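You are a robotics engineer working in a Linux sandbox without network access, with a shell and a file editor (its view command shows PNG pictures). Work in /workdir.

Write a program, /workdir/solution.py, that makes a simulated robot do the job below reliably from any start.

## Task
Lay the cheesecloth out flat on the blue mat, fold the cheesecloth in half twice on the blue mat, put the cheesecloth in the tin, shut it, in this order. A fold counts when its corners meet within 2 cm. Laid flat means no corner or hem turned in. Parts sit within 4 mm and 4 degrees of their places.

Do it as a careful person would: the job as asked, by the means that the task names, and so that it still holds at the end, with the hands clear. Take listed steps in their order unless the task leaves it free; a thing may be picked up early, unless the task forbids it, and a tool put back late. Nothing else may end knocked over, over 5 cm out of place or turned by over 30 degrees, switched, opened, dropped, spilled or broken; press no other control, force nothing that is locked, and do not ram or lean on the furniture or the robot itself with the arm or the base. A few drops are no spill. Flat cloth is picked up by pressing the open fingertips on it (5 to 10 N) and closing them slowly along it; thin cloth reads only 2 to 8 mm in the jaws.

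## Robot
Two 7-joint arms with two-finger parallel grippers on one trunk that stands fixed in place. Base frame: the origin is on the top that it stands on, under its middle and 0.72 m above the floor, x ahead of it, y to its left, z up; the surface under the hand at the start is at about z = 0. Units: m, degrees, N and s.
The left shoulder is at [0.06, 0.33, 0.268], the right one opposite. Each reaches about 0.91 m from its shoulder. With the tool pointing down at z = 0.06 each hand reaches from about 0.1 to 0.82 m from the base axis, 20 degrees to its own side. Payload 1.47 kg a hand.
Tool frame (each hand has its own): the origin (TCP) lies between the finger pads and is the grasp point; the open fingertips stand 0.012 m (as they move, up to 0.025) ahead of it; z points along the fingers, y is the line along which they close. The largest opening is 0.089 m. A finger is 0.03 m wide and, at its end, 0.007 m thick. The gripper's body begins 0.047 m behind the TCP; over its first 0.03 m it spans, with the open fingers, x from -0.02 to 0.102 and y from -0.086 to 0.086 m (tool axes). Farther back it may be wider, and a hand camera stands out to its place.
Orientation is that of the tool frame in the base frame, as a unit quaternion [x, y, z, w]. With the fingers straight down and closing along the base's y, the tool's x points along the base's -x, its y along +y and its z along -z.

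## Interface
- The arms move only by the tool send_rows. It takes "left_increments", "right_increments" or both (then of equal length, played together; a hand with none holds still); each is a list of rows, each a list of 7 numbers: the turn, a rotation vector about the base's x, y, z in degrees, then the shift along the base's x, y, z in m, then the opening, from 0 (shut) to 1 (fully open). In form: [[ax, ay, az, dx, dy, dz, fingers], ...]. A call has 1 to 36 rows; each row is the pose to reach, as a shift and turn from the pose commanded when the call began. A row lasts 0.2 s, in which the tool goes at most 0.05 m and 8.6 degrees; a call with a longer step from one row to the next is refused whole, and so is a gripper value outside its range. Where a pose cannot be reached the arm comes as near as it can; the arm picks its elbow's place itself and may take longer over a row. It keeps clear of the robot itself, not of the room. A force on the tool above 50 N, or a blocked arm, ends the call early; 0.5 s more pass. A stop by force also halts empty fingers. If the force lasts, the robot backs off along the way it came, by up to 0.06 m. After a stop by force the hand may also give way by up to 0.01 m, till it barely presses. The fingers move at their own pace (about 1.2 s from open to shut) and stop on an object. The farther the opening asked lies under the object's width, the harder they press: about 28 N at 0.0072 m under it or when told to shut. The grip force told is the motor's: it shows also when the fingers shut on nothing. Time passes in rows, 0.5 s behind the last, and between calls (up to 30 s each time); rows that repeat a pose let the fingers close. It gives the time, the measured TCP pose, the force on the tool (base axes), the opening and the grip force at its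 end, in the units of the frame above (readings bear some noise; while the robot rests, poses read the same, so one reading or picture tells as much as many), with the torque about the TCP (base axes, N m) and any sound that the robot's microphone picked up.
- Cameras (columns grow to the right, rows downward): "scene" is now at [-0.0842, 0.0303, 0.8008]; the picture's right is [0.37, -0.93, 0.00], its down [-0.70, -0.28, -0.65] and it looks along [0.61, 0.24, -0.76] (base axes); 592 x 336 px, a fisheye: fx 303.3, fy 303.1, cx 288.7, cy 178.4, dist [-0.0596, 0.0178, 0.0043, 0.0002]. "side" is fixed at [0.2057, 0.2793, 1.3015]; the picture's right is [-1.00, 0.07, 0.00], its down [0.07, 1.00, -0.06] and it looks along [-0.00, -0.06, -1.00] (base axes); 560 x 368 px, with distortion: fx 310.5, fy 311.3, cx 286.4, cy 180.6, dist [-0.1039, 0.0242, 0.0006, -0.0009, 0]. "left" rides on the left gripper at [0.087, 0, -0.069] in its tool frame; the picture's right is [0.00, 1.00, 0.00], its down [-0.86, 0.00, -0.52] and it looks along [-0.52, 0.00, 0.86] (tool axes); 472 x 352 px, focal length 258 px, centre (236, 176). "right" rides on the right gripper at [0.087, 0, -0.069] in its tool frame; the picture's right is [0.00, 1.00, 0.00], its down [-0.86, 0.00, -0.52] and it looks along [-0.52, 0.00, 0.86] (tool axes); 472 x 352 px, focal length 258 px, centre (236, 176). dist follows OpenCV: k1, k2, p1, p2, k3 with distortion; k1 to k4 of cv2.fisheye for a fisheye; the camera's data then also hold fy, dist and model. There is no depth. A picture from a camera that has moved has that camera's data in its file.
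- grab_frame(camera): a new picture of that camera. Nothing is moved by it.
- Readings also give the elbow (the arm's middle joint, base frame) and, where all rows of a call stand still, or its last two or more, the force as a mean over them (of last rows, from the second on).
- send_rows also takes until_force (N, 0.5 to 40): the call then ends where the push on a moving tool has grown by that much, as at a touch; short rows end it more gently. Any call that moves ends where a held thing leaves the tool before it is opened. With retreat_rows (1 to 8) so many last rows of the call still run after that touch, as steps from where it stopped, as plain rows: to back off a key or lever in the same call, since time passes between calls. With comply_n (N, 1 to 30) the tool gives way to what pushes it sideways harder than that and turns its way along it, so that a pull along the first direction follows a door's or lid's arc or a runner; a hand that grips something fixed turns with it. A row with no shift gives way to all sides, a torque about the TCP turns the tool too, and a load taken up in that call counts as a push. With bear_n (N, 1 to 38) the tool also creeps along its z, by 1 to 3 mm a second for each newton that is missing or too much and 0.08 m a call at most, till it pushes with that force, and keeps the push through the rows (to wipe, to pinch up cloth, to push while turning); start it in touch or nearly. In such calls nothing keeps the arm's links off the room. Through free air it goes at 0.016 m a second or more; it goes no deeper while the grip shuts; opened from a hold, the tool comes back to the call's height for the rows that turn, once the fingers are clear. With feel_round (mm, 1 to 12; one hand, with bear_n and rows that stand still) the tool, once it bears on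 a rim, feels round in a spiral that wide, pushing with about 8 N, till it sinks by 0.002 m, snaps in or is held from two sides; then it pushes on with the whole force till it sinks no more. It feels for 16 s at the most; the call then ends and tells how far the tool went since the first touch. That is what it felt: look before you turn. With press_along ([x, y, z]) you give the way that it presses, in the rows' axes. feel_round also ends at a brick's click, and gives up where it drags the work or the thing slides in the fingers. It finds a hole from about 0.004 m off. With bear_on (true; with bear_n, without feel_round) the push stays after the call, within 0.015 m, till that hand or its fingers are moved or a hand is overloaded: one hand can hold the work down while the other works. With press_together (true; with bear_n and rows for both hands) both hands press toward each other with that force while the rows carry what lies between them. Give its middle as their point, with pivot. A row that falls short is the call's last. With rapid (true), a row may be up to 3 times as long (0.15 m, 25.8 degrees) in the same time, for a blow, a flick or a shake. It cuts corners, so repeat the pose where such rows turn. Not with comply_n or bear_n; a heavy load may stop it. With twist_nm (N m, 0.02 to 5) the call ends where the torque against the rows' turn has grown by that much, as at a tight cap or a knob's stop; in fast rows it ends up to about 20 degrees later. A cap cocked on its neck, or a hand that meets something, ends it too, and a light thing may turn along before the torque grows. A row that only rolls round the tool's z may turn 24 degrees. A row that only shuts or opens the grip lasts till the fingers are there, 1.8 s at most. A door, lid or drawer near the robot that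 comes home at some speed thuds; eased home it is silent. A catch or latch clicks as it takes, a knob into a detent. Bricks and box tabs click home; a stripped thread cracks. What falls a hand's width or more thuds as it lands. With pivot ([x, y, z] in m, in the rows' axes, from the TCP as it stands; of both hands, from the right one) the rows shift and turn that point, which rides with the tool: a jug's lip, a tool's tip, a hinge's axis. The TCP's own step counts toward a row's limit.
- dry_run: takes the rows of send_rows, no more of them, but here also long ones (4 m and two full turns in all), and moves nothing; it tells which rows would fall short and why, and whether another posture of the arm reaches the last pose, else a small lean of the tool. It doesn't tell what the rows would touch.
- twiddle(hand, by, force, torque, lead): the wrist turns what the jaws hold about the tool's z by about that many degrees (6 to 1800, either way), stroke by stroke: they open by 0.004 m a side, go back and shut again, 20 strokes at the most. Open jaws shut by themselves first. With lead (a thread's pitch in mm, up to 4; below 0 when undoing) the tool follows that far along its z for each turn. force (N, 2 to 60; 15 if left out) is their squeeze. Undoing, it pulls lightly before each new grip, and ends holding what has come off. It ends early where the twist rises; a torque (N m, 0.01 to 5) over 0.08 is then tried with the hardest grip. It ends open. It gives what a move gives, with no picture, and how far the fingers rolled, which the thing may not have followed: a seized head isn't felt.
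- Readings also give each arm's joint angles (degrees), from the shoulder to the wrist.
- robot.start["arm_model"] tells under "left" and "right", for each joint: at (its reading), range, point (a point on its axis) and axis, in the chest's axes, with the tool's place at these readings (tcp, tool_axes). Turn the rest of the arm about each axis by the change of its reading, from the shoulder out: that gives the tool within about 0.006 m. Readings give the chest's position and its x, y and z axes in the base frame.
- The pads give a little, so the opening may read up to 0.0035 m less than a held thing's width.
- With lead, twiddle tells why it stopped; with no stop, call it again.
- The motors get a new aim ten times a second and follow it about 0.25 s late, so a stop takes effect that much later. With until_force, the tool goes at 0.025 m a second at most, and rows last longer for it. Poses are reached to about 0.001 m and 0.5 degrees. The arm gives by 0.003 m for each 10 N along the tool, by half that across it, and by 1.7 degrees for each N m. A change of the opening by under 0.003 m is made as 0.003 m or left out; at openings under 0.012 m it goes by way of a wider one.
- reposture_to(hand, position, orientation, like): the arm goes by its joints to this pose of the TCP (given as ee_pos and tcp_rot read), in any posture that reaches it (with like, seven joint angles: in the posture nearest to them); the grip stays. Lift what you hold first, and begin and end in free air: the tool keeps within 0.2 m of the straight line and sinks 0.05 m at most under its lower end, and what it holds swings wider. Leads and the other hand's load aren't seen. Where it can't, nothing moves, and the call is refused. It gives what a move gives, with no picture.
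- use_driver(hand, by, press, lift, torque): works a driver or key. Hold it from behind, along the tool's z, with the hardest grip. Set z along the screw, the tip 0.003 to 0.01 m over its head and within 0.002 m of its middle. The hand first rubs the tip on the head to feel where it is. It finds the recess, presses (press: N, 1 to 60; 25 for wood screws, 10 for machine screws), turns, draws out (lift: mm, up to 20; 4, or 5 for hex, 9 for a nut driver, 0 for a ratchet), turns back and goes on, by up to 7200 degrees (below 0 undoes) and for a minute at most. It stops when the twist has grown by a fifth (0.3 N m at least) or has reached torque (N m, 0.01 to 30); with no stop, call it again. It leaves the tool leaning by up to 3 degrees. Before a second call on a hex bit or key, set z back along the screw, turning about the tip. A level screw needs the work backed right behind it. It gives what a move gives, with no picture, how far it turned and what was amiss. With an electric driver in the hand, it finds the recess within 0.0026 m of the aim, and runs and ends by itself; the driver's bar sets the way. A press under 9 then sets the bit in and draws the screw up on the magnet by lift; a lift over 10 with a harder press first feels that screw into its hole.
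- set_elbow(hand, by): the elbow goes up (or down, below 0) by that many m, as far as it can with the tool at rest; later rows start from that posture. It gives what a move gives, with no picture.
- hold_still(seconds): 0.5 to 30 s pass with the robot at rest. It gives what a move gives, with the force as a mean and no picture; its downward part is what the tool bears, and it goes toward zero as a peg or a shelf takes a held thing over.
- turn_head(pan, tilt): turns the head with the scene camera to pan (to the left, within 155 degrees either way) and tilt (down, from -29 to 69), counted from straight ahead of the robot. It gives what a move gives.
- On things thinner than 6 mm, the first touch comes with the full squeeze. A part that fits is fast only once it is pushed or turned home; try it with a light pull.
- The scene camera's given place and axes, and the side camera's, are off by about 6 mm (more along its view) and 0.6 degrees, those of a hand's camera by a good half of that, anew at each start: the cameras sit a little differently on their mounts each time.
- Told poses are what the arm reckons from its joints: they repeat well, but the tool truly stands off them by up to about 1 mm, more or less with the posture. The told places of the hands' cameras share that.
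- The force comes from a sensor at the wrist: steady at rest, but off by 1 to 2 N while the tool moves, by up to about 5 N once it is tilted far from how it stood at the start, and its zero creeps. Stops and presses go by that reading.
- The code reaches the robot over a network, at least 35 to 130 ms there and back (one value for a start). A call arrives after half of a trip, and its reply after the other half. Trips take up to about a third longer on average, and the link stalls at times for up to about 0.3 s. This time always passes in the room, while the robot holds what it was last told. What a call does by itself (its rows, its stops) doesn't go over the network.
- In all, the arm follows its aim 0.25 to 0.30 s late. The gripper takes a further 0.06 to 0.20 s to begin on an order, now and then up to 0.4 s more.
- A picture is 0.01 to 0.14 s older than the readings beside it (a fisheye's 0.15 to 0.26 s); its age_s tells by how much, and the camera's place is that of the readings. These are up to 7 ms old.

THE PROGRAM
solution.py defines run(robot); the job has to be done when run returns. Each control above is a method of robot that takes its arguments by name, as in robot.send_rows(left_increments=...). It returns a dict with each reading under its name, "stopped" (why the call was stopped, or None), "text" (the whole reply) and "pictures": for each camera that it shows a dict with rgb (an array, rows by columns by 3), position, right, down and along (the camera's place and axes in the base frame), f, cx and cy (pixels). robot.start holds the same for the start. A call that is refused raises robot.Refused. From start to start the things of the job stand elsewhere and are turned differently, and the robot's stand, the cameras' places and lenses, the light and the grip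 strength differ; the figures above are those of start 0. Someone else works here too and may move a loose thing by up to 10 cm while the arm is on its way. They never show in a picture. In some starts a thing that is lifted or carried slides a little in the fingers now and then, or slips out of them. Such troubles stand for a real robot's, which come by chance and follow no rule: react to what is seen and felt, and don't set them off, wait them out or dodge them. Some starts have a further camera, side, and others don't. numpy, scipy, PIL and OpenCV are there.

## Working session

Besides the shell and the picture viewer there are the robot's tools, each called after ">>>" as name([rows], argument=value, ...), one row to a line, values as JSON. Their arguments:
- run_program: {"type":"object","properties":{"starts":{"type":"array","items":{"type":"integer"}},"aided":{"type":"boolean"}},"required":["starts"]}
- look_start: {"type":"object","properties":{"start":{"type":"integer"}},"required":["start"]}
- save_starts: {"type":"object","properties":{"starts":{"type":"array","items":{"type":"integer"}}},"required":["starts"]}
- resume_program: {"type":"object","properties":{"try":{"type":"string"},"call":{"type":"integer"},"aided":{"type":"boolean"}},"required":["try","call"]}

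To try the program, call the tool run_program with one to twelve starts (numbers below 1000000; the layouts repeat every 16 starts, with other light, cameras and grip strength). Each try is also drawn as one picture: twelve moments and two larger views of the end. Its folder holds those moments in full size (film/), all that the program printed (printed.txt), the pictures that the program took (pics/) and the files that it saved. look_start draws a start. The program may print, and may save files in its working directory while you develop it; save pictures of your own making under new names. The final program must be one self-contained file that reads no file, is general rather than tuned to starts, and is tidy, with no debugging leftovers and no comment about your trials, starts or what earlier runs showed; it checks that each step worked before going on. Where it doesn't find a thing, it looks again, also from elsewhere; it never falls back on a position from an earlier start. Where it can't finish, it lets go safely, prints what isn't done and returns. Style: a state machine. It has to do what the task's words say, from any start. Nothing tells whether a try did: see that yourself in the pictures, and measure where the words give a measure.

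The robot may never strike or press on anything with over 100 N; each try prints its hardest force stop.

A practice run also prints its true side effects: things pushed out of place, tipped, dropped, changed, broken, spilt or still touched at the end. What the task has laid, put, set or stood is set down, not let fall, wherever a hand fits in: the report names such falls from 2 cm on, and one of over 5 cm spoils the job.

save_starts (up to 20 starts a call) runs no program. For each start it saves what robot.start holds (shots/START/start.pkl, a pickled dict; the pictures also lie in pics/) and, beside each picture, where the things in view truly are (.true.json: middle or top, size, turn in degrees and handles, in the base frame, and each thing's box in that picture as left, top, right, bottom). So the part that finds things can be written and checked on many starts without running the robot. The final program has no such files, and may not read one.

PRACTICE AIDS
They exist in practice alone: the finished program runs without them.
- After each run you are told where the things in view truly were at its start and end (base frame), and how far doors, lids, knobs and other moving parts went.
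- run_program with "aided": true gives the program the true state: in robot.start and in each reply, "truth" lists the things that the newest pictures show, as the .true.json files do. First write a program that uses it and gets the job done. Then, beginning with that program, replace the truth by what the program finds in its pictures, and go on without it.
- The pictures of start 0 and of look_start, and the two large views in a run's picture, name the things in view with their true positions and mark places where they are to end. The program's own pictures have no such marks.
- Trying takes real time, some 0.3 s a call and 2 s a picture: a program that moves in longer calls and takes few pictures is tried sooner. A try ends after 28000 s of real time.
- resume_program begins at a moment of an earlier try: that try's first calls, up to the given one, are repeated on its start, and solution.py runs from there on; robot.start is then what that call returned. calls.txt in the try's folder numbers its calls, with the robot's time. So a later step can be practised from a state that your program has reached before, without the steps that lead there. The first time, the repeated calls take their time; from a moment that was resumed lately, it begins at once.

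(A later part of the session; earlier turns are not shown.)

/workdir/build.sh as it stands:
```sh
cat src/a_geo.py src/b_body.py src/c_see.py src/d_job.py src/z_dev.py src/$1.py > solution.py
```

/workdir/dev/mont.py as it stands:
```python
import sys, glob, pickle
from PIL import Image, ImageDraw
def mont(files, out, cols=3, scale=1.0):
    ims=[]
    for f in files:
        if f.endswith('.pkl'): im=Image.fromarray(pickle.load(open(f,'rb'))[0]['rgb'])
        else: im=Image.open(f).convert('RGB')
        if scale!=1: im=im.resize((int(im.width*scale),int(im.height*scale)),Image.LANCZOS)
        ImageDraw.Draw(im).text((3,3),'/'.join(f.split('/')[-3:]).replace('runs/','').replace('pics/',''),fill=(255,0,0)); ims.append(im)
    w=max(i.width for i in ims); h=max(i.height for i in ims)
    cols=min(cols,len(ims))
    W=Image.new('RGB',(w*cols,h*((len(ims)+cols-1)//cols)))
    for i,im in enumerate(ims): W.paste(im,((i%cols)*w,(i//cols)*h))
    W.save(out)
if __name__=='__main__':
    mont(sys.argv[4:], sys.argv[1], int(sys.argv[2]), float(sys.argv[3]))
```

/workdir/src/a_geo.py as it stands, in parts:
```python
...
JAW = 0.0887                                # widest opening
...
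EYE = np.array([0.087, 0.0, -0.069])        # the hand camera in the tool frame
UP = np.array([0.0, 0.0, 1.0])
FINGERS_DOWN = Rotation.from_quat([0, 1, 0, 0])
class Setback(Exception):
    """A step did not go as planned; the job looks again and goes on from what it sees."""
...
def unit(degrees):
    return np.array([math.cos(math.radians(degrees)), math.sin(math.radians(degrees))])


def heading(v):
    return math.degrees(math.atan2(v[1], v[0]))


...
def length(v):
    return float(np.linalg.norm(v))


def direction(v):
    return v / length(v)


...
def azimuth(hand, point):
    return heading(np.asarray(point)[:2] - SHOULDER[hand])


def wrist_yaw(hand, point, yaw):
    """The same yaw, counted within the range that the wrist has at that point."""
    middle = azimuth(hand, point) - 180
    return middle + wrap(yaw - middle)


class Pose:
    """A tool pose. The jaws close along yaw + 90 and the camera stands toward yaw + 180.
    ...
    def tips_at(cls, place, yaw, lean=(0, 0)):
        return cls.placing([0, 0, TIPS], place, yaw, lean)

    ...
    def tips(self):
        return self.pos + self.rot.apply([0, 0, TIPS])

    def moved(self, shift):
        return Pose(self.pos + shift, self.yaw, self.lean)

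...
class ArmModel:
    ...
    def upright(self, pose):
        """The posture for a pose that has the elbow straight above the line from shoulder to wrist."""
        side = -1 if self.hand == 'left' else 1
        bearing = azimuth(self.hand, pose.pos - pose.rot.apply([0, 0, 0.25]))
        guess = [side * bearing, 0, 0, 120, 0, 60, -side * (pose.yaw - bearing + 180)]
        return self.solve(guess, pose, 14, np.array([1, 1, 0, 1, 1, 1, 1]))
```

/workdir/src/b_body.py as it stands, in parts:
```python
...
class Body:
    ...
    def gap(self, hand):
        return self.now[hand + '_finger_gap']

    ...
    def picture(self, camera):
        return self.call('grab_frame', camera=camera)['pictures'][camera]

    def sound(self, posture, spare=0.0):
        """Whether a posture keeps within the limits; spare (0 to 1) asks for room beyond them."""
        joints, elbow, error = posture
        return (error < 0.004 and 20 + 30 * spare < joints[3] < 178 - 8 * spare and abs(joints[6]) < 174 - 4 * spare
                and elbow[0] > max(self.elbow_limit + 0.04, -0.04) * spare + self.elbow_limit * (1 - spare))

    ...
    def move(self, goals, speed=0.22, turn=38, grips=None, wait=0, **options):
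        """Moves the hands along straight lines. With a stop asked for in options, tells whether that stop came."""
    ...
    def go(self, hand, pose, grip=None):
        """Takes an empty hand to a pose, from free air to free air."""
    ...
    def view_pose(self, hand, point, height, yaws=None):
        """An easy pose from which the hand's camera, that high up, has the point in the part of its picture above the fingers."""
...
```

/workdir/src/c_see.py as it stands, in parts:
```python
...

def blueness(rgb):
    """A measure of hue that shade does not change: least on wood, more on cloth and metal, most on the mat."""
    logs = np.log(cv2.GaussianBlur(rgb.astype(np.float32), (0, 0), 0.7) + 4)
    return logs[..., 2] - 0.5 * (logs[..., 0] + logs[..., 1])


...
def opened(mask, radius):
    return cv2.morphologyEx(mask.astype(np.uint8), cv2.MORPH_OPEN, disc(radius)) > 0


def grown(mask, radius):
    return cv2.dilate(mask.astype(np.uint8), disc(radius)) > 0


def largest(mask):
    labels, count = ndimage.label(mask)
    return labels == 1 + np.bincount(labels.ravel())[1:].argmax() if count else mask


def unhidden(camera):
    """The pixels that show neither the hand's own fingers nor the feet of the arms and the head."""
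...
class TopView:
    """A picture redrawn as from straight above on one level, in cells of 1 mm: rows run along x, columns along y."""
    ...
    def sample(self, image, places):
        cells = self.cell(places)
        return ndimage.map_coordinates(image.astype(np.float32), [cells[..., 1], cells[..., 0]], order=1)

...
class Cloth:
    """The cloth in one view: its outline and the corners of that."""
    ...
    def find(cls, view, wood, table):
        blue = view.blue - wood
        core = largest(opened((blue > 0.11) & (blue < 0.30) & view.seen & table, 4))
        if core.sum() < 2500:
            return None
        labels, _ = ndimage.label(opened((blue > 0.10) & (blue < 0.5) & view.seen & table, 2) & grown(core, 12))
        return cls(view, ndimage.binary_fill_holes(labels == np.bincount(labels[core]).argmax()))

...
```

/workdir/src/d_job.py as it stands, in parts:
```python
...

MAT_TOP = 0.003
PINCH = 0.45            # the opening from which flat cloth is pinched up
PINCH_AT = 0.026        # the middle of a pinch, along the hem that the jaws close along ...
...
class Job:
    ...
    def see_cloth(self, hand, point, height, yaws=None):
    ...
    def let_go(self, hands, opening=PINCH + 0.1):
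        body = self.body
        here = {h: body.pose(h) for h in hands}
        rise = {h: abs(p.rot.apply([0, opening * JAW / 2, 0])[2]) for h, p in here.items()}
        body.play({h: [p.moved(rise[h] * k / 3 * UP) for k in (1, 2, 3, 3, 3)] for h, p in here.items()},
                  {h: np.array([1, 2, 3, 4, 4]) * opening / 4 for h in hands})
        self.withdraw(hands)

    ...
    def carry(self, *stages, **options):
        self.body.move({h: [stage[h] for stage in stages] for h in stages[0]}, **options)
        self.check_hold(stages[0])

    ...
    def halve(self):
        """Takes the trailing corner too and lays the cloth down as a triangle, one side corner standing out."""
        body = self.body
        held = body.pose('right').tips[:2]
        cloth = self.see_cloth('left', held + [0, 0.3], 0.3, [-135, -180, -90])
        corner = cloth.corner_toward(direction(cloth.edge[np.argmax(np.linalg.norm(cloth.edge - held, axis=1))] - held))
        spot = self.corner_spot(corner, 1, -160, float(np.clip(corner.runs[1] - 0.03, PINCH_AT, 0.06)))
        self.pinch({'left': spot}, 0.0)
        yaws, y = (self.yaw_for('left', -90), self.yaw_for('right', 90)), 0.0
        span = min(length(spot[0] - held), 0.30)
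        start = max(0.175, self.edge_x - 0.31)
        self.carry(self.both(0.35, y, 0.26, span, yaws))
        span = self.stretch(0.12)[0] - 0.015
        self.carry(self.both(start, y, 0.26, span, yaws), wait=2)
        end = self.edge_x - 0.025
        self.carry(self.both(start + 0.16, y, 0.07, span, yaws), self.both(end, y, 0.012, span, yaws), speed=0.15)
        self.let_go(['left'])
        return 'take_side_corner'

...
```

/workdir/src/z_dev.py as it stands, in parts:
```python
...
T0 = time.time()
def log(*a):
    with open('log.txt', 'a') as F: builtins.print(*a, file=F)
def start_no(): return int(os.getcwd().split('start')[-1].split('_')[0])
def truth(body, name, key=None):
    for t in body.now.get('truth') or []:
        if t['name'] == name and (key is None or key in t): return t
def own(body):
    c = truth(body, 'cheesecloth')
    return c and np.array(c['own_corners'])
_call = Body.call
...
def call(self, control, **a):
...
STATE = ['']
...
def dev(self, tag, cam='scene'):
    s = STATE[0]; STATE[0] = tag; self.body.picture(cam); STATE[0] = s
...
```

View /tmp/m.png

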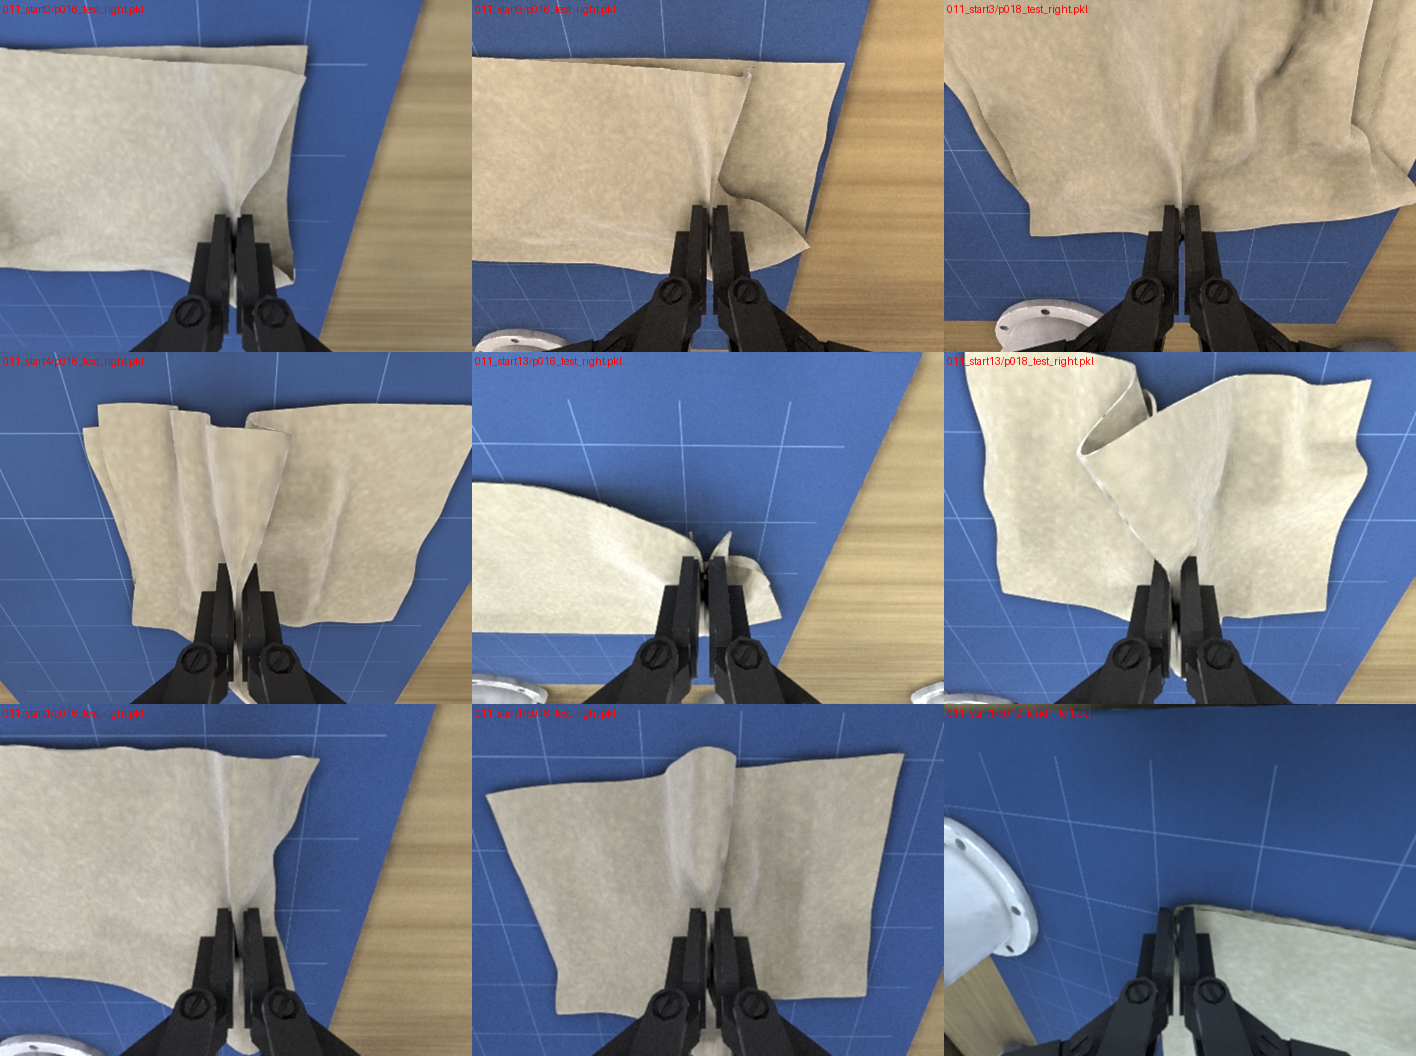

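```bash
cd /workdir; for n in 0 3 4 13 1; do echo -n "$n: "; grep -n "grab_frame picture<table_view" runs/011_start$n/moves.txt | tail -1; done; grep -n "" runs/011_start0/calls.txt | sed -n 56,62p; python3 - <<'E'
import pickle
s=pickle.load(open('/workdir/shots/0/start.pkl','rb')); print(s['arm_model']['left']['range'], s.keys())
E
cat > src/x3.py <<'E'

def park(job, hand):
    b = job.body
    b.go(hand, Pose.tips_at([0.38, 0.55, 0.2], -150) if hand == 'left' else Pose.tips_at([0.40, -0.22, 0.2], -200))

def scoop(job, hand, edge, inward, take, clear, thick, force=7):
    b = job.body
    width = take + clear
    tilt = math.degrees(math.asin(thick / (width + 0.007)))
    place = edge + inward * (take - width / 2)
    yaw = min((wrist_yaw(hand, place, heading(inward) + t) for t in (90, -90)), key=lambda y: abs(y + 180))
    pose = Pose.tips_at([*place, MAT_TOP + thick + 0.003], yaw, inward * tilt)
    b.go(hand, pose.moved(0.05 * UP), width / JAW)
    b.move({hand: pose}, speed=0.1)
    job.dev('poised', hand)
    n = max(4, round(width / 0.004))
    shares = [0, 0, *np.linspace(0, 1, n + 1)[1:], 1, 1]
    b.call('send_rows', bear_n=force, **{hand + '_increments': [[0, 0, 0, *(inward * width / 2 * s).tolist(), 0, width / JAW * (1 - s)] for s in shares]})
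    b.grip[hand] = 0.0
    b.move({hand: b.pose(hand).moved(0.03 * UP)})
    print('scoop', take, clear, thick, 'gap', b.gap(hand))
    job.dev('scooped', hand)
    return yaw

def ends(job):
    o = own(job.body)[:, :2]; o = o[np.argsort(o[:, 1])]
    return o[:2].mean(0), o[2:].mean(0)

def fold2(job):
    b = job.body
    c = job.see_cloth('left', np.array(truth(b, 'cheesecloth')['centre'][:2]), 0.36, [-180])
    R, L = ends(job); w = direction(L - R); u = np.array([w[1], -w[0]])
    o = own(b)[:, :2]; size = length(L - R)
    R = R + w * ((o - R) @ w).min()
    take, pitch, top = job.par[:3]
    yaw = scoop(job, 'left', R - u * 0.073, w, take, 0.005, 0.0034)
    S = b.pose('left').tips[:2]; reach = size - 2 * take
    P = lambda t, z, p: Pose.tips_at([*(S + w * reach * t), z], yaw, -w * p)
    job.carry({'left': P(0.2, top * 0.75, 0)}, {'left': P(0.5, top, pitch / 3)}, speed=0.1, wait=1)
    job.dev('mid', 'left')
    o2 = own(b)[:, :2]; L2 = o2[np.argsort(((o - L) ** 2).sum(1))[:2]].mean(0)
    E = L2 - u * 0.073 - w * take
    Q = lambda d, z, p: body_pose(b, [*(E - w * d), z], yaw, -w * p)
    job.carry({'left': Q(0.05, top * 0.7, pitch * 0.7)}, {'left': Q(0.012, 0.04, pitch)}, {'left': Q(0.0, 0.018, pitch)}, speed=0.08, wait=1)
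    job.dev('land', 'left')
    job.let_go(['left'], 0.45)
    job.w, job.u = w, u
    job.cloth = job.see_cloth('left', E - w * 0.05, 0.28, [-180])
    o = own(b); print('corners', (o - o.mean(0))[:, :2].round(3).tolist())
    return 'stow'

def body_pose(b, place, yaw, lean):
    for k in range(0, 40, 5):
        p = Pose.tips_at(place, yaw, lean - k * unit(azimuth('left', place)))
        if b.sound(b.model['left'].upright(p), 0.3): return p
    raise Setback('no pose')

def stow(job):
    b = job.body; c = job.cloth; w, u = job.w, job.u
    rel = c.edge - c.middle; band = np.abs(rel @ u) < 0.02
    E1 = c.middle + w * (rel[band] @ w).min()
    take = job.par[3]
    yaw = scoop(job, 'left', E1, w, take, 0.008, 0.0065)
    S = b.pose('left').tips[:2]; drop = 0.15 - take
    job.carry({'left': body_pose(b, [*(S + w * 0.04), 0.10], yaw, 0 * w)}, {'left': body_pose(b, [*(S + w * 0.10), drop + 0.08], yaw, 0 * w)}, speed=0.1, wait=2)
    job.dev('hung', 'left'); job.dev('hung', 'scene')
    tin = job.tin; v = unit(90)
    T = lambda y, z, p=0: body_pose(b, [*(tin + v * y), z], -180, v * p)
    job.carry({'left': T(0.065, drop + 0.08)}, speed=0.12, wait=3)
    job.carry({'left': T(0.065, drop + 0.01)}, {'left': T(0.035, drop - 0.02)}, {'left': T(-0.02, 0.06, 5)}, {'left': T(-0.075 + take, 0.02, 10)}, speed=0.08, wait=1)
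    job.dev('intin', 'left')
    job.let_go(['left'], 0.4)
    b.go('left', b.view_pose('left', tin, 0.3, [-180]), 1.0)
    job.dev('done', 'left')
    o = own(b); print('corners', (o - o.mean(0))[:, :2].round(3).tolist(), truth(b, 'cheesecloth')['centre'], truth(b, 'cheesecloth')['top_z'], tin)
    return None

def run(robot):
    if 'arm_model' not in robot.start:
        s = pickle.load(open('/workdir/shots/0/start.pkl', 'rb'))
        robot.start.setdefault('arm_model', s['arm_model']); robot.start.setdefault('chest position', s['chest position'])
    job = Job(robot); b = job.body
    job.par = {0: (0.021, 20, 0.10, 0.035), 3: (0.017, 0, 0.10, 0.03), 4: (0.025, 30, 0.07, 0.04), 13: (0.014, 20, 0.11, 0.025), 1: (0.021, 20, 0.07, 0.03)}[start_no()]
    mat = np.array({0: (0.325, 0.2), 3: (0.275, 0.25), 4: (0.325, 0.25), 13: (0.275, 0.15), 1: (0.225, 0.25)}[start_no()])
    job.mat_low, job.mat_high = mat - [0.19, 0.2], mat + [0.19, 0.2]; job.edge_x = mat[0] + 0.22; b.elbow_limit = mat[0] - 0.39
    job.tin = mat + [0.077, 0.34]
    b.picture('left')
    state = 'fold2'
    try:
        while state:
            STATE[0] = state
            state = globals()[state](job) if state in globals() else getattr(job, state)()
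    except Exception:
        log(traceback.format_exc()); print(traceback.format_exc()[-300:])
    print(STATE, round(time.time() - T0), os.getcwd())
E
sed -i "s/^def start_no.*/def start_no(): return int(__import__('re').search(r'start(\\\\d+)', os.getcwd()).group(1))/" src/z_dev.py; grep start_no src/z_dev.py; sh build.sh x3; python3 dev/mock.py 0 | tail -5
```

```text
0: 60:121.2 +0.0 grab_frame picture<table_view<see_cloth<see
3: 60:127.6 +0.0 grab_frame picture<table_view<see_cloth<see
4: 63:136.6 +0.0 grab_frame picture<table_view<see_cloth<see
13: 64:132.3 +0.0 grab_frame picture<table_view<see_cloth<see
1: 61:119.8 +0.0 grab_frame picture<table_view<see_cloth<see
56:56 115.9 s send_rows
57:57 117.1 s send_rows
58:58 119.4 s reposture_to
59:59 121.2 s send_rows
60:60 121.2 s grab_frame
61:61 124.7 s reposture_to
62:62 126.2 s send_rows
[[-175.0, 175.0], [-116.0, 118.0], [-175.0, 175.0], [-3.0, 181.0], [-175.0, 175.0], [-95.0, 178.0], [-175.0, 175.0]] dict_keys(['stopped', 'text', 'time', 'left_ee_pos', 'left_tcp_rot', 'left_ft_force', 'left_ft_torque', 'left_finger_gap', 'left_gripper_force', 'left_joint angles', 'left_elbow', 'right_ee_pos', 'right_tcp_rot', 'right_ft_force', 'right_ft_torque', 'right_finger_gap', 'right_gripper_force', 'right_joint angles', 'right_elbow', 'chest position', 'chest axes', 'head pan, tilt', 'pictures', 'arm_model'])
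def start_no(): return int(__import__('re').search(r'start(\d+)', os.getcwd()).group(1))
scoop 0.021 0.005 0.0034 gap 0.003
corners [[0.145, 0.145], [-0.145, 0.145], [-0.145, -0.145], [0.145, -0.145]]
scoop 0.035 0.008 0.0065 gap 0.003
corners [[0.145, 0.145], [-0.145, 0.145], [-0.145, -0.145], [0.145, -0.145]] [0.357, -0.159, 0.017] 0.051 [0.402 0.54 ]
['stow'] 0 /tmp/mock_start0
```

>>> resume_program(try="011_start0", call=59, aided=true)

```text
start 0: the program ran to its end; ended at 167 s after 34 calls; force stops 0; side effects: none; picture: runs/012_start0/film.png
truly, at the start (base frame, m): cheesecloth middle [0.357, -0.159, 0.017], its own corners [[0.275, -0.187, 0.003], [0.284, -0.099, 0.001], [0.316, -0.063, 0.001], [0.497, -0.163, 0.002]], 32% lying open; blue mat top [0.325, 0.2, 0.003], turned 90.0 degrees; tin top [0.402, 0.54, 0.004], turned 90.0 degrees; tin lid middle [0.073, 0.624, 0.02], turned 43.0 degrees
truly, at the end (base frame, m): cheesecloth middle [0.406, 0.543, 0.012], its own corners [[0.477, 0.6, 0.007], [0.473, 0.609, 0.007], [0.469, 0.621, 0.008], [0.474, 0.603, 0.012]], 24% lying open; blue mat top [0.325, 0.2, 0.003], turned 90.0 degrees; tin top [0.402, 0.54, 0.004], turned 90.0 degrees; tin lid middle [0.073, 0.624, 0.02], turned 43.0 degrees; tin middle [0.402, 0.54, 0.025], turned 90.0 degrees
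scoop 0.021 0.005 0.0034 gap 0.0029
corners [[-0.001, 0.002], [0.004, 0.004], [0.004, 0.0], [-0.007, -0.006]]
scoop 0.035 0.008 0.0065 gap 0.0035
corners [[0.004, -0.008], [-0.0, 0.001], [-0.004, 0.013], [0.001, -0.005]] [0.406, 0.543, 0.012] 0.04 [0.402 0.54 ]
['stow'] 530 /workdir/runs/012_start0
```

```bash
cd /workdir; cat runs/012_start0/log.txt | cut -c1-200; python3 dev/mont.py /tmp/m.png 4 0.85 $(ls runs/012_start0/p0*.pkl | tail -12)
```

```text
121.2 pic 1  own [[0.43, 0.31, 0.007], [0.435, 0.312, 0.01], [0.438, 0.019, 0.005], [0.429, 0.013, 0.004]] open 0.52 top 0.018
124.0 pic 2 fold2 own [[0.43, 0.31, 0.007], [0.435, 0.312, 0.01], [0.438, 0.019, 0.005], [0.429, 0.013, 0.004]] open 0.52 top 0.018
     C([0.431 0.322] ang 97 out 50 run 164,317 sc 0.85) = own 1 err [-4. 10.]
     C([0.279 0.02 ] ang 84 out -133 run 164,317 sc 0.83) None
     C([0.278 0.326] ang 82 out 132 run 317,164 sc 0.81) None
     C([0.436 0.027] ang 101 out -36 run 301,27 sc 0.54) = own 2 err [-2.  8.]
     area 0.0470 wood -0.267
127.2 pic 3 poised own [[0.43, 0.31, 0.007], [0.435, 0.312, 0.01], [0.438, 0.019, 0.005], [0.429, 0.013, 0.004]] open 0.52 top 0.018
130.8 pic 4 scooped own [[0.43, 0.308, 0.007], [0.435, 0.31, 0.01], [0.432, 0.029, 0.048], [0.424, 0.026, 0.045]] open 0.47 top 0.05
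133.5 pic 5 mid own [[0.43, 0.308, 0.007], [0.435, 0.31, 0.01], [0.433, 0.162, 0.113], [0.425, 0.16, 0.111]] open 0.32 top 0.117
136.8 pic 6 land own [[0.43, 0.308, 0.007], [0.435, 0.31, 0.01], [0.431, 0.298, 0.033], [0.423, 0.296, 0.034]] open 0.25 top 0.047
141.2 pic 7 fold2 own [[0.431, 0.308, 0.006], [0.435, 0.31, 0.009], [0.435, 0.306, 0.01], [0.425, 0.3, 0.011]] open 0.25 top 0.023
     C([0.433 0.319] ang 95 out 47 run 164,155 sc 0.93) = own 1 err [-2.  9.]
     C([0.279 0.322] ang 84 out 133 run 155,155 sc 0.90) None
     C([0.437 0.169] ang 94 out -43 run 155,30 sc 0.73) None
     C([0.279 0.172] ang 96 out -141 run 61,155 sc 0.47) None
     area 0.0240 wood -0.270
143.9 pic 8 poised own [[0.431, 0.308, 0.006], [0.435, 0.31, 0.009], [0.435, 0.306, 0.01], [0.425, 0.3, 0.011]] open 0.25 top 0.023
148.4 pic 9 scooped own [[0.431, 0.33, 0.006], [0.435, 0.332, 0.009], [0.431, 0.316, 0.009], [0.426, 0.299, 0.009]] open 0.24 top 0.053
151.7 pic 10 hung own [[0.419, 0.303, 0.043], [0.418, 0.31, 0.041], [0.416, 0.314, 0.067], [0.42, 0.315, 0.089]] open 0.08 top 0.215
151.7 pic 11 hung own [[0.419, 0.3, 0.043], [0.418, 0.306, 0.041], [0.416, 0.312, 0.067], [0.42, 0.314, 0.089]] open 0.08 top 0.215
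159.7 pic 12 intin own [[0.478, 0.597, 0.007], [0.474, 0.606, 0.007], [0.47, 0.619, 0.007], [0.474, 0.601, 0.011]] open 0.23 top 0.041
166.4 pic 13 done own [[0.477, 0.6, 0.007], [0.473, 0.609, 0.007], [0.469, 0.621, 0.008], [0.474, 0.603, 0.012]] open 0.24 top 0.04
```

View /tmp/m.png

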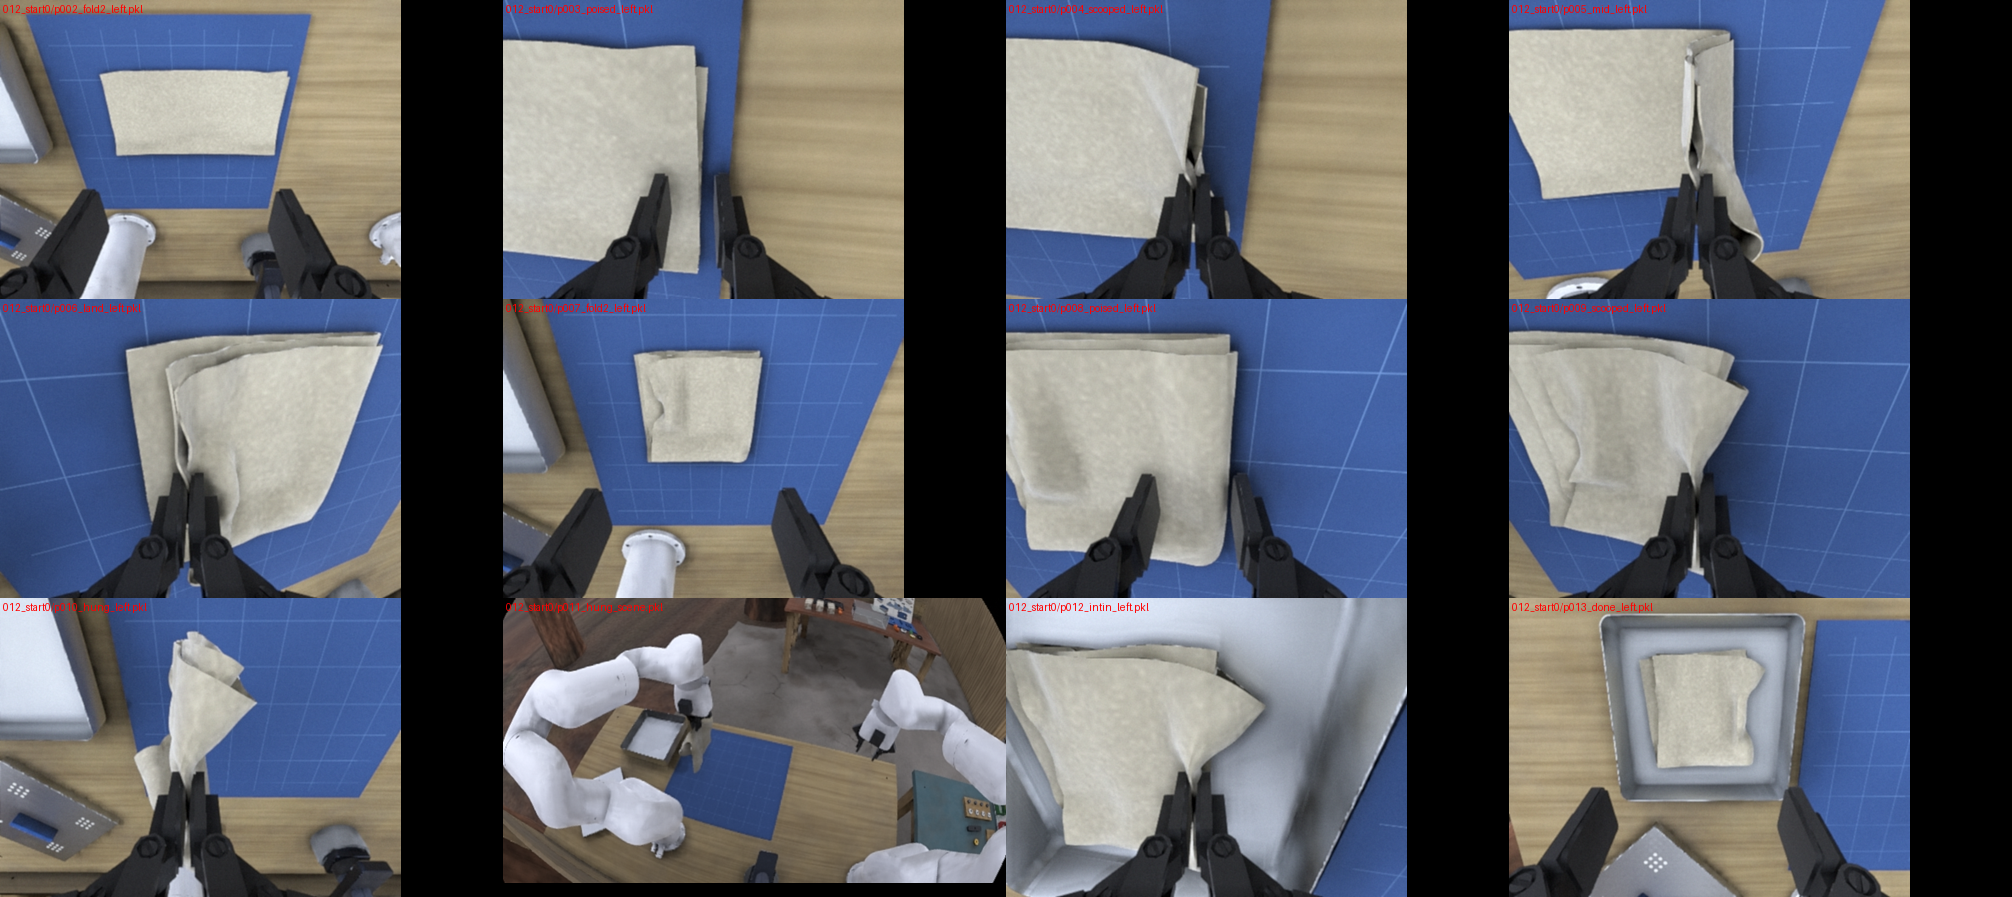

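```bash
cd /workdir; ls runs/003_start0/pics runs/003_start3/pics | tr '\n' ' '; python3 dev/mont.py /tmp/m.png 4 1.0 $(ls runs/003_start0/pics/*left.png | tail -4) $(ls runs/003_start3/pics/*left.png | tail -4) $(ls runs/003_start5/pics/*left.png | tail -4)
```

```text
runs/003_start0/pics: 000_left.json 000_left.png 000_right.json 000_right.png 000_scene.json 000_scene.png 000_side.json 000_side.png 003_right.json 003_right.png 004_left.json 004_left.png 005_scene.json 005_scene.png 007_right.json 007_right.png 008_left.json 008_left.png  runs/003_start3/pics: 000_left.json 000_left.png 000_right.json 000_right.png 000_scene.json 000_scene.png 000_side.json 000_side.png 003_right.json 003_right.png 004_left.json 004_left.png 005_scene.json 005_scene.png 007_right.json 007_right.png 008_left.json 008_left.png 
```

View /tmp/m.png

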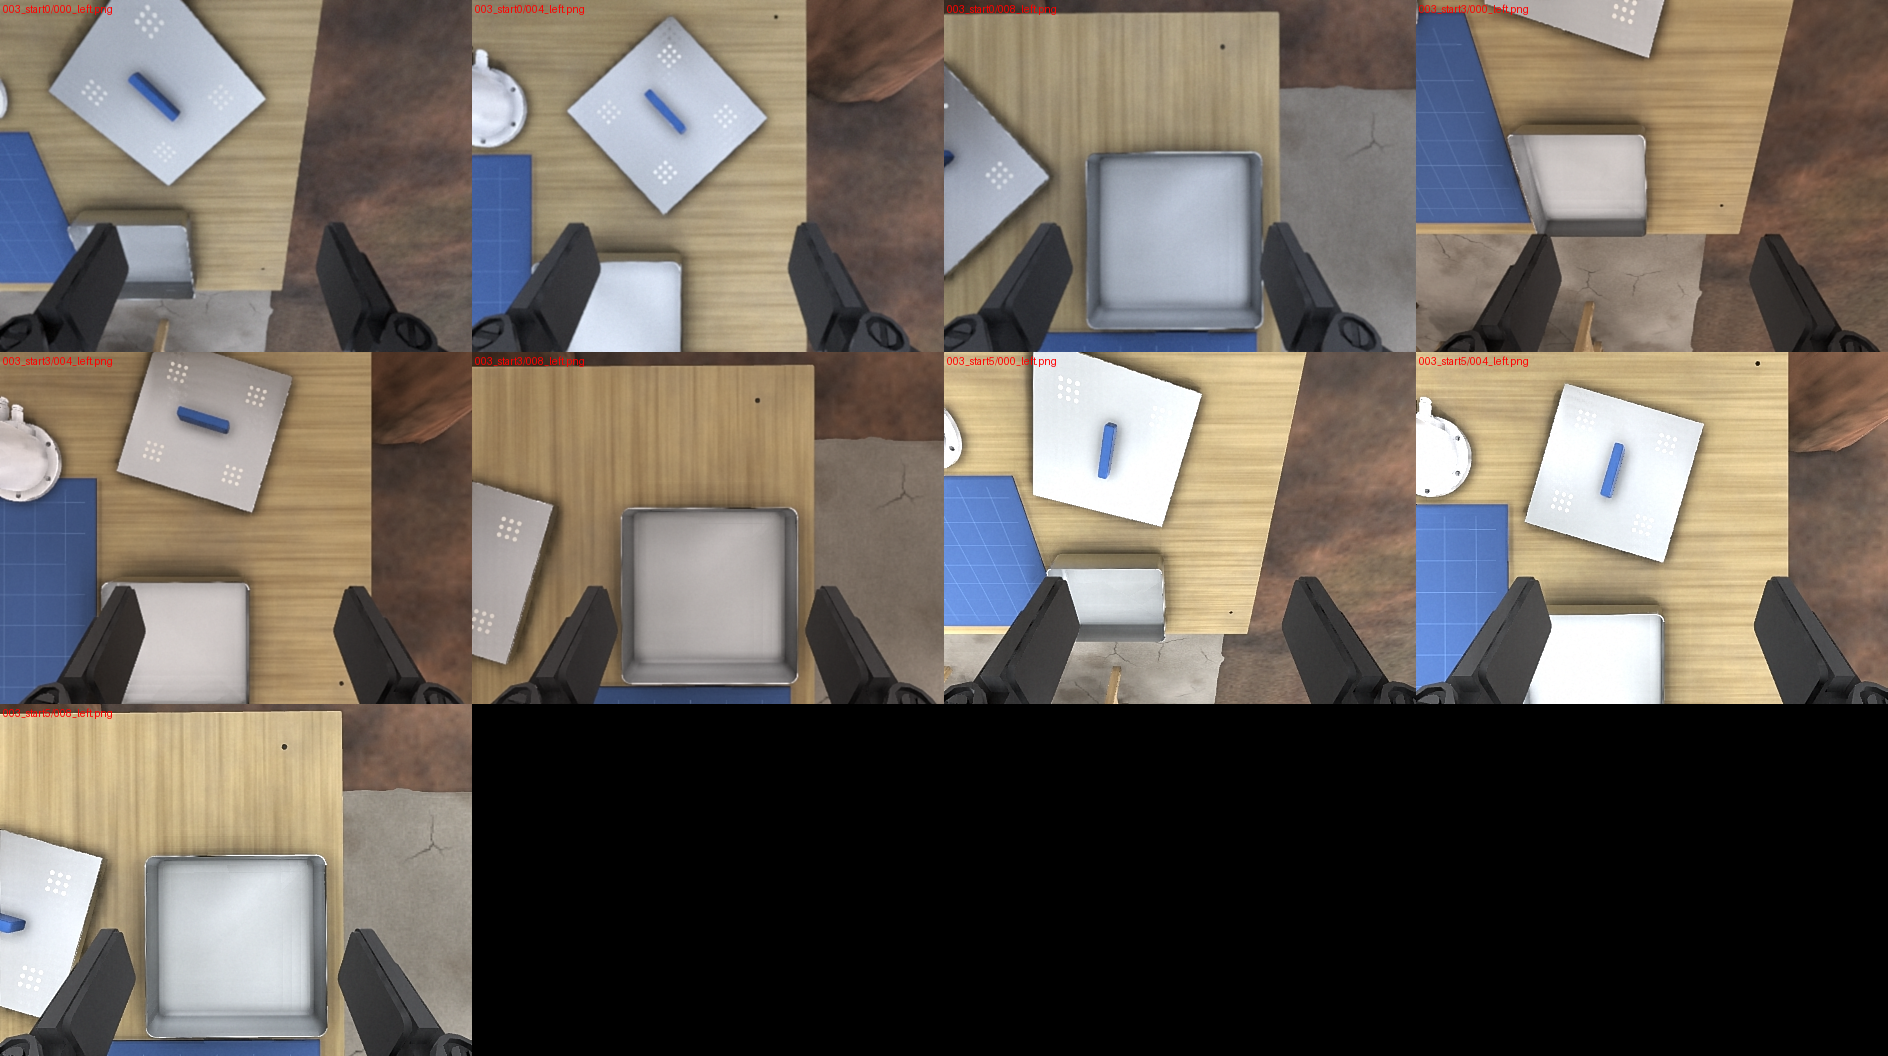

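```bash
cd /workdir; cp -r src src_011; python3 - <<'E'
s=open('src/c_see.py').read()
s=s.replace('''def blueness(rgb):''','''def on_level(camera, pixels, level):
    """Where the rays through pixels meet a level."""
    rays = np.c_[(pixels + 0.5 - [camera['cx'], camera['cy']]) / camera['f'], np.ones(len(pixels))] \\
        @ np.array([camera['right'], camera['down'], camera['along']])
    eye = np.asarray(camera['position'])
    return eye[:2] + rays[:, :2] * ((level - eye[2]) / rays[:, 2])[:, None]


def remounted(camera, error):
    """The camera's data, corrected by a shift and a turn in its own axes."""
    axes = np.array([camera['right'], camera['down'], camera['along']]).T
    right, down, along = (axes @ Rotation.from_rotvec(error[3:]).as_matrix()).T
    return {**camera, 'position': camera['position'] + axes @ error[:3], 'right': right, 'down': down, 'along': along}


def blueness(rgb):''')
s+='''

def mat_rim(camera):
    """The pixels, to a fraction, at which the mat borders on the table, and the blueness of that wood."""
    blue, free = blueness(camera['rgb']), unhidden(camera) > 0
    mat = ndimage.binary_fill_holes(largest(opened(blue > 0.4, 2)))
    if mat.sum() < 4000:
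        return None
    around = grown(mat, 7) & ~grown(mat, 3) & free
    wood = float(np.median(blue[around & (blue < np.percentile(blue[around], 10) + 0.08)]))
    bare = opened(np.abs(blue - wood) < 0.07, 1) & free
    rim = mat & grown(~mat, 1) & grown(bare, 4) & ~grown(~(bare | grown(mat, 3)) | ~free, 4)
    contrast = cv2.GaussianBlur(camera['rgb'][..., 2].astype(np.float32) - camera['rgb'][..., 0], (0, 0), 1.0)
    sides = [cv2.blur(contrast * m, (15, 15))[rim] / cv2.blur(m.astype(np.float32), (15, 15))[rim].clip(1e-3)
             for m in (~grown(~mat, 2), bare & ~grown(mat, 2))]
    slope = np.stack(np.gradient(contrast)[::-1], -1)[rim]
    steps = ((sides[0] + sides[1]) / 2 - contrast[rim]) / (slope ** 2).sum(1).clip(1.0)
    return np.argwhere(rim)[:, ::-1] + slope * steps[:, None], wood


def fit_mat(sightings, low, high):
    """From the mat's rim as one camera saw it from several sides: the mat's extent and the error of that camera's mount."""
    def misses(x):
        found = [x[4:] / MOUNT_PLAY]
        for camera, pixels in sightings:
            true = remounted(camera, x[4:])
            gaps = []
            for side in range(4):
                facing = (true['position'][side % 2] - x[side]) * (1 if side > 1 else -1) > 0
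                gaps.append(on_level(true, pixels[::3], 0.0 if facing else MAT_TOP)[:, side % 2] - x[side])
            found.append(np.take_along_axis(np.array(gaps), np.abs(gaps).argmin(0)[None], 0)[0] / 0.002)
        return np.concatenate(found)

    x = optimize.least_squares(misses, np.r_[low, high, np.zeros(6)], loss='soft_l1', x_scale=0.003).x
    return x[:2], x[2:4], x[4:]


@dataclass
class Square:
    middle: np.ndarray
    yaw: float
    size: float


def fit_metal(view, wood, guess):
    """Fits a square to the outline of a metal thing against the wood; None unless most of its sides show."""
    square = guess
    for reach in (0.02, 0.007):
        offsets, points, sides = np.arange(reach, -reach, -0.0005), [], []
        for side in range(4):
            out, along = unit(square.yaw + 90 * side), unit(square.yaw + 90 * side + 90)
            for share in np.linspace(-0.42, 0.42, 25):
                line = square.middle + along * square.size * share + out * (square.size / 2 + offsets[:, None])
                blue, seen = view.sample(view.blue, line) - wood, view.sample(view.seen, line) > 0.99
                steps = np.flatnonzero((blue[:-1] < 0.15) & (blue[1:] >= 0.15))
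                steps = [i for i in steps if i >= 6 and seen[i - 6:i + 6].all() and blue[i - 6] < 0.08]
                if steps:
                    points.append(line[min(steps, key=lambda i: abs(offsets[i]))])
                    sides.append(side)
        if (np.bincount(sides, minlength=4) >= 6).sum() < 3:
            return None
        points, sides = np.array(points), np.array(sides)

        def misses(x):
            angles = np.radians(x[2] + 90 * sides)
            return ((points - x[:2]) * np.c_[np.cos(angles), np.sin(angles)]).sum(1) - x[3] / 2

        fit = optimize.least_squares(misses, [*square.middle, square.yaw, square.size], loss='cauchy', f_scale=0.001,
                                     x_scale=[1, 1, 500, 1])
        square = Square(fit.x[:2], fit.x[2], fit.x[3])
    return square if (np.abs(fit.fun) < 0.002).sum() > 40 else None


def blobs(view, mask):
    """The smallest rectangle round each part of a mask: its middle, the heading of its length, its length and width."""
    for contour in cv2.findContours(mask.astype(np.uint8), cv2.RETR_EXTERNAL, cv2.CHAIN_APPROX_SIMPLE)[0]:
        a, b, c, _ = view.place(cv2.boxPoints(cv2.minAreaRect(contour)))
        short, long = sorted((b - a, c - b), key=length)
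        yield (a + c) / 2, heading(long), length(long), length(short)
'''
open('src/c_see.py','w').write(s)
s=open('src/a_geo.py').read()
s=s.replace("UP = np.array","MOUNT_PLAY = np.array([0.003, 0.003, 0.004, 0.006, 0.006, 0.006])     # how far off its mount may be, m and rad\nMAT_TOP = 0.003\nUP = np.array")
open('src/a_geo.py','w').write(s)
s=open('src/d_job.py').read()
s=s.replace("MAT_TOP = 0.003\n","")
open('src/d_job.py','w').write(s)
E
cat > dev/lib.py <<'E'
import sys,types,pickle,glob,json,numpy as np,cv2
from PIL import Image
mod=types.ModuleType('sol'); sys.modules['sol']=mod
exec(''.join(open(f'/workdir/src/{f}.py').read() for f in ('a_geo','b_body','c_see','d_job')),mod.__dict__)
globals().update({k:v for k,v in mod.__dict__.items() if not k.startswith('__')})
np.set_printoptions(precision=4,suppress=True,linewidth=200)
def things(n): 
    T={}
    for f in glob.glob(f'/workdir/shots/{n%16}/pics/*.true.json'):
        for t in json.load(open(f))['things']: T.setdefault(t['name'],{}).update(t)
    return T
def load(f):
    if f.endswith('.pkl'): c=pickle.load(open(f,'rb'))[0]
    else:
        c=json.load(open(f[:-4]+'.json')); c['rgb']=np.array(Image.open(f).convert('RGB'))
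    for k in ('position','right','down','along'): c[k]=np.array(c[k],float)
    return c
E
cat runs/003_start0/pics/004_left.json; cat > dev/t3.py <<'E'
from lib import *
import time
for n in (0,2,3,4,13,1):
  for hand in ('left','right'):
    fs=[f for f in sorted(glob.glob(f'/workdir/runs/011_start{n}/p*_{hand}.pkl'))]
    S=[]
    for f in fs:
        c=load(f); r=mat_rim(c)
        if r is not None and len(r[0])>60: S.append((c,r[0]))
    pts=np.vstack([on_level(c,p,0.003) for c,p in S]); m=np.array(things(n)['blue mat']['top'][:2])
    t=time.time(); lo,hi,e=fit_mat(S,m-[.19,.2]+0.004,m+[.19,.2])
    res=np.concatenate([np.abs(np.c_[q-lo,q-hi]).min(1) for q in (on_level(remounted(c,e),p,0.003) for c,p in S)])
    print(n,hand,len(S),'err mm',((lo-m+[.19,.2])*1e3).round(1),((hi-m-[.19,.2])*1e3).round(1),(e[:3]*1e3).round(1),np.degrees(e[3:]).round(2),'res',(np.percentile(res,[50,90,99])*1e3).round(1),round(time.time()-t,1))
    for f in fs:
        if 'inspect' in f or 'fold1' in f or 'side_corner' in f:
            c,now=pickle.load(open(f,'rb')); o=np.array([t for t in now['truth'] if t['name']=='cheesecloth'][0]['own_corners'])[:,:2]
            for cam in (c,remounted(load(f),e)):
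                v=TopView(cam,0.004,(0,-0.5),(m[0]+.22,m[1]+.22)); cl=Cloth.find(v,mat_rim(cam)[1],True)
                if cl: print('     ',f[-22:],[((k.tip-o[np.linalg.norm(o-k.tip,axis=1).argmin()])*1e3).round().tolist() for k in cl.corners if np.linalg.norm(o-k.tip,axis=1).min()<0.02 and k.score>0.3])
E
cd dev; python3 t3.py
```

```text
{"position": [0.1695, 0.68, 0.4202], "right": [-0.0008, 1.0, 0.0019], "down": [1.0, 0.0008, 0.0022], "along": [0.0022, 0.002, -1.0], "f": 258.4, "cx": 236.0, "cy": 176.0, "age_s": 0.11}0 left 7 err mm [-1.2 -0.3] [0.2 1.4] [ 6.4  0.7 -4.5] [0.2  0.11 0.09] res [0.2 0.6 1. ] 0.1
      e_side_corner_left.pkl [[-5.0, 5.0]]
      e_side_corner_left.pkl [[1.0, 1.0]]
      t0/p013_fold1_left.pkl [[-1.0, 2.0], [2.0, 4.0]]
      t0/p013_fold1_left.pkl [[2.0, 3.0]]
0 right 6 err mm [0.2 0.1] [0.6 0.3] [ 0.  -2.7  1.5] [ 0.4   0.03 -0.34] res [0.2 1.  1.7] 0.1
      p009_inspect_right.pkl [[-5.0, -2.0], [-1.0, 2.0], [-9.0, -1.0], [-11.0, 4.0]]
      p009_inspect_right.pkl [[0.0, -0.0], [3.0, 2.0], [-1.0, -1.0], [-5.0, 2.0]]
2 left 3 err mm [0.6 0.9] [ 1.  -0.7] [-2.1  3.3  1. ] [-0.11 -0.02 -0.05] res [0.3 0.7 1.8] 0.0
      e_side_corner_left.pkl [[6.0, 3.0]]
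      e_side_corner_left.pkl [[1.0, 1.0]]
2 right 3 err mm [ 2.7 -0.6] [ -1.2 -11.7] [ 0.8  0.3 -0.4] [0.   0.01 0.02] res [0.2 1.6 2.9] 0.0
      p009_inspect_right.pkl [[-1.0, 1.0], [1.0, -2.0], [2.0, 2.0], [-2.0, -2.0]]
      p009_inspect_right.pkl [[1.0, -2.0], [-1.0, 0.0], [2.0, 1.0], [-2.0, -3.0]]
3 left 5 err mm [-3.3 -2.1] [0.5 0.2] [-1.8 -4.3 -2.8] [-0.1  -0.02  0.08] res [0.2 0.8 1.8] 0.1
      e_side_corner_left.pkl [[-7.0, -3.0], [-0.0, -19.0]]
      e_side_corner_left.pkl [[-5.0, 1.0]]
      t3/p013_fold1_left.pkl [[3.0, -7.0], [2.0, -3.0]]
      t3/p013_fold1_left.pkl [[1.0, -4.0], [1.0, 1.0]]
3 right 1 err mm [-0.5 -1.1] [21.  10.7] [ 0. -0.  0.] [ 0.   -0.03 -0.15] res [0.2 0.5 1.3] 0.0
      p009_inspect_right.pkl [[-3.0, -4.0], [-2.0, -4.0], [-1.0, -0.0], [-1.0, -4.0]]
      p009_inspect_right.pkl [[-3.0, -3.0], [-3.0, -4.0], [1.0, -0.0]]
4 left 8 err mm [-0.  -0.4] [0.4 0.3] [-1.1 -0.7 -0.9] [-0.3   0.06  0.08] res [0.2 0.7 1.3] 0.1
      e_side_corner_left.pkl [[-1.0, -0.0]]
      e_side_corner_left.pkl [[-2.0, -0.0]]
      t4/p013_fold1_left.pkl [[0.0, 1.0], [1.0, 2.0]]
      t4/p013_fold1_left.pkl [[-0.0, -1.0], [1.0, 1.0]]
4 right 6 err mm [ 60.8 -21.3] [-110.2 -692.1] [ 25.2 -34.6 149.6] [ 4.15  9.59 -2.8 ] res [ 1.3 13.3 25.4] 0.2
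      p009_inspect_right.pkl [[-1.0, 7.0], [-5.0, 1.0]]
      p009_inspect_right.pkl []
13 left 6 err mm [-1.5  0.2] [-0.4  0.4] [-3.6  2.  -1.8] [ 0.   -0.18 -0.09] res [0.3 0.9 1.7] 0.1
      e_side_corner_left.pkl [[4.0, -2.0], [3.0, -19.0]]
      e_side_corner_left.pkl [[-1.0, -1.0], [-0.0, -17.0]]
      13/p013_fold1_left.pkl [[6.0, 1.0], [5.0, 4.0]]
      13/p013_fold1_left.pkl [[2.0, -2.0], [1.0, 3.0]]
13 right 7 err mm [3.6 0.1] [ -11.2 -128.4] [ 7.4  1.4 18.4] [ 0.41  0.17 -0.03] res [ 1.   6.8 24.3] 0.2
      p009_inspect_right.pkl [[10.0, -2.0], [0.0, 0.0], [-13.0, -15.0]]
      p009_inspect_right.pkl [[-4.0, -12.0], [-1.0, -11.0]]
1 left 8 err mm [-1.3 -0.2] [-0.2  0.4] [ 1.2  0.9 -7.4] [0.14 0.12 0.1 ] res [0.3 1.  1.6] 0.1
      e_side_corner_left.pkl [[-2.0, 2.0], [-2.0, -1.0]]
      e_side_corner_left.pkl [[-1.0, 1.0]]
      t1/p013_fold1_left.pkl [[-2.0, -2.0], [-1.0, -0.0]]
      t1/p013_fold1_left.pkl [[2.0, -4.0], [3.0, 4.0]]
1 right 8 err mm [23.4  0.6] [ -23.7 -121.6] [  2.6 -17.6  -5.1] [ 0.11 -0.77 -0.16] res [  1.4  46.  102.4] 0.4
      p009_inspect_right.pkl [[1.0, -4.0], [0.0, -2.0], [-10.0, -3.0], [-11.0, -2.0]]
      p009_inspect_right.pkl [[-10.0, 1.0], [-11.0, 5.0], [19.0, 2.0]]
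```

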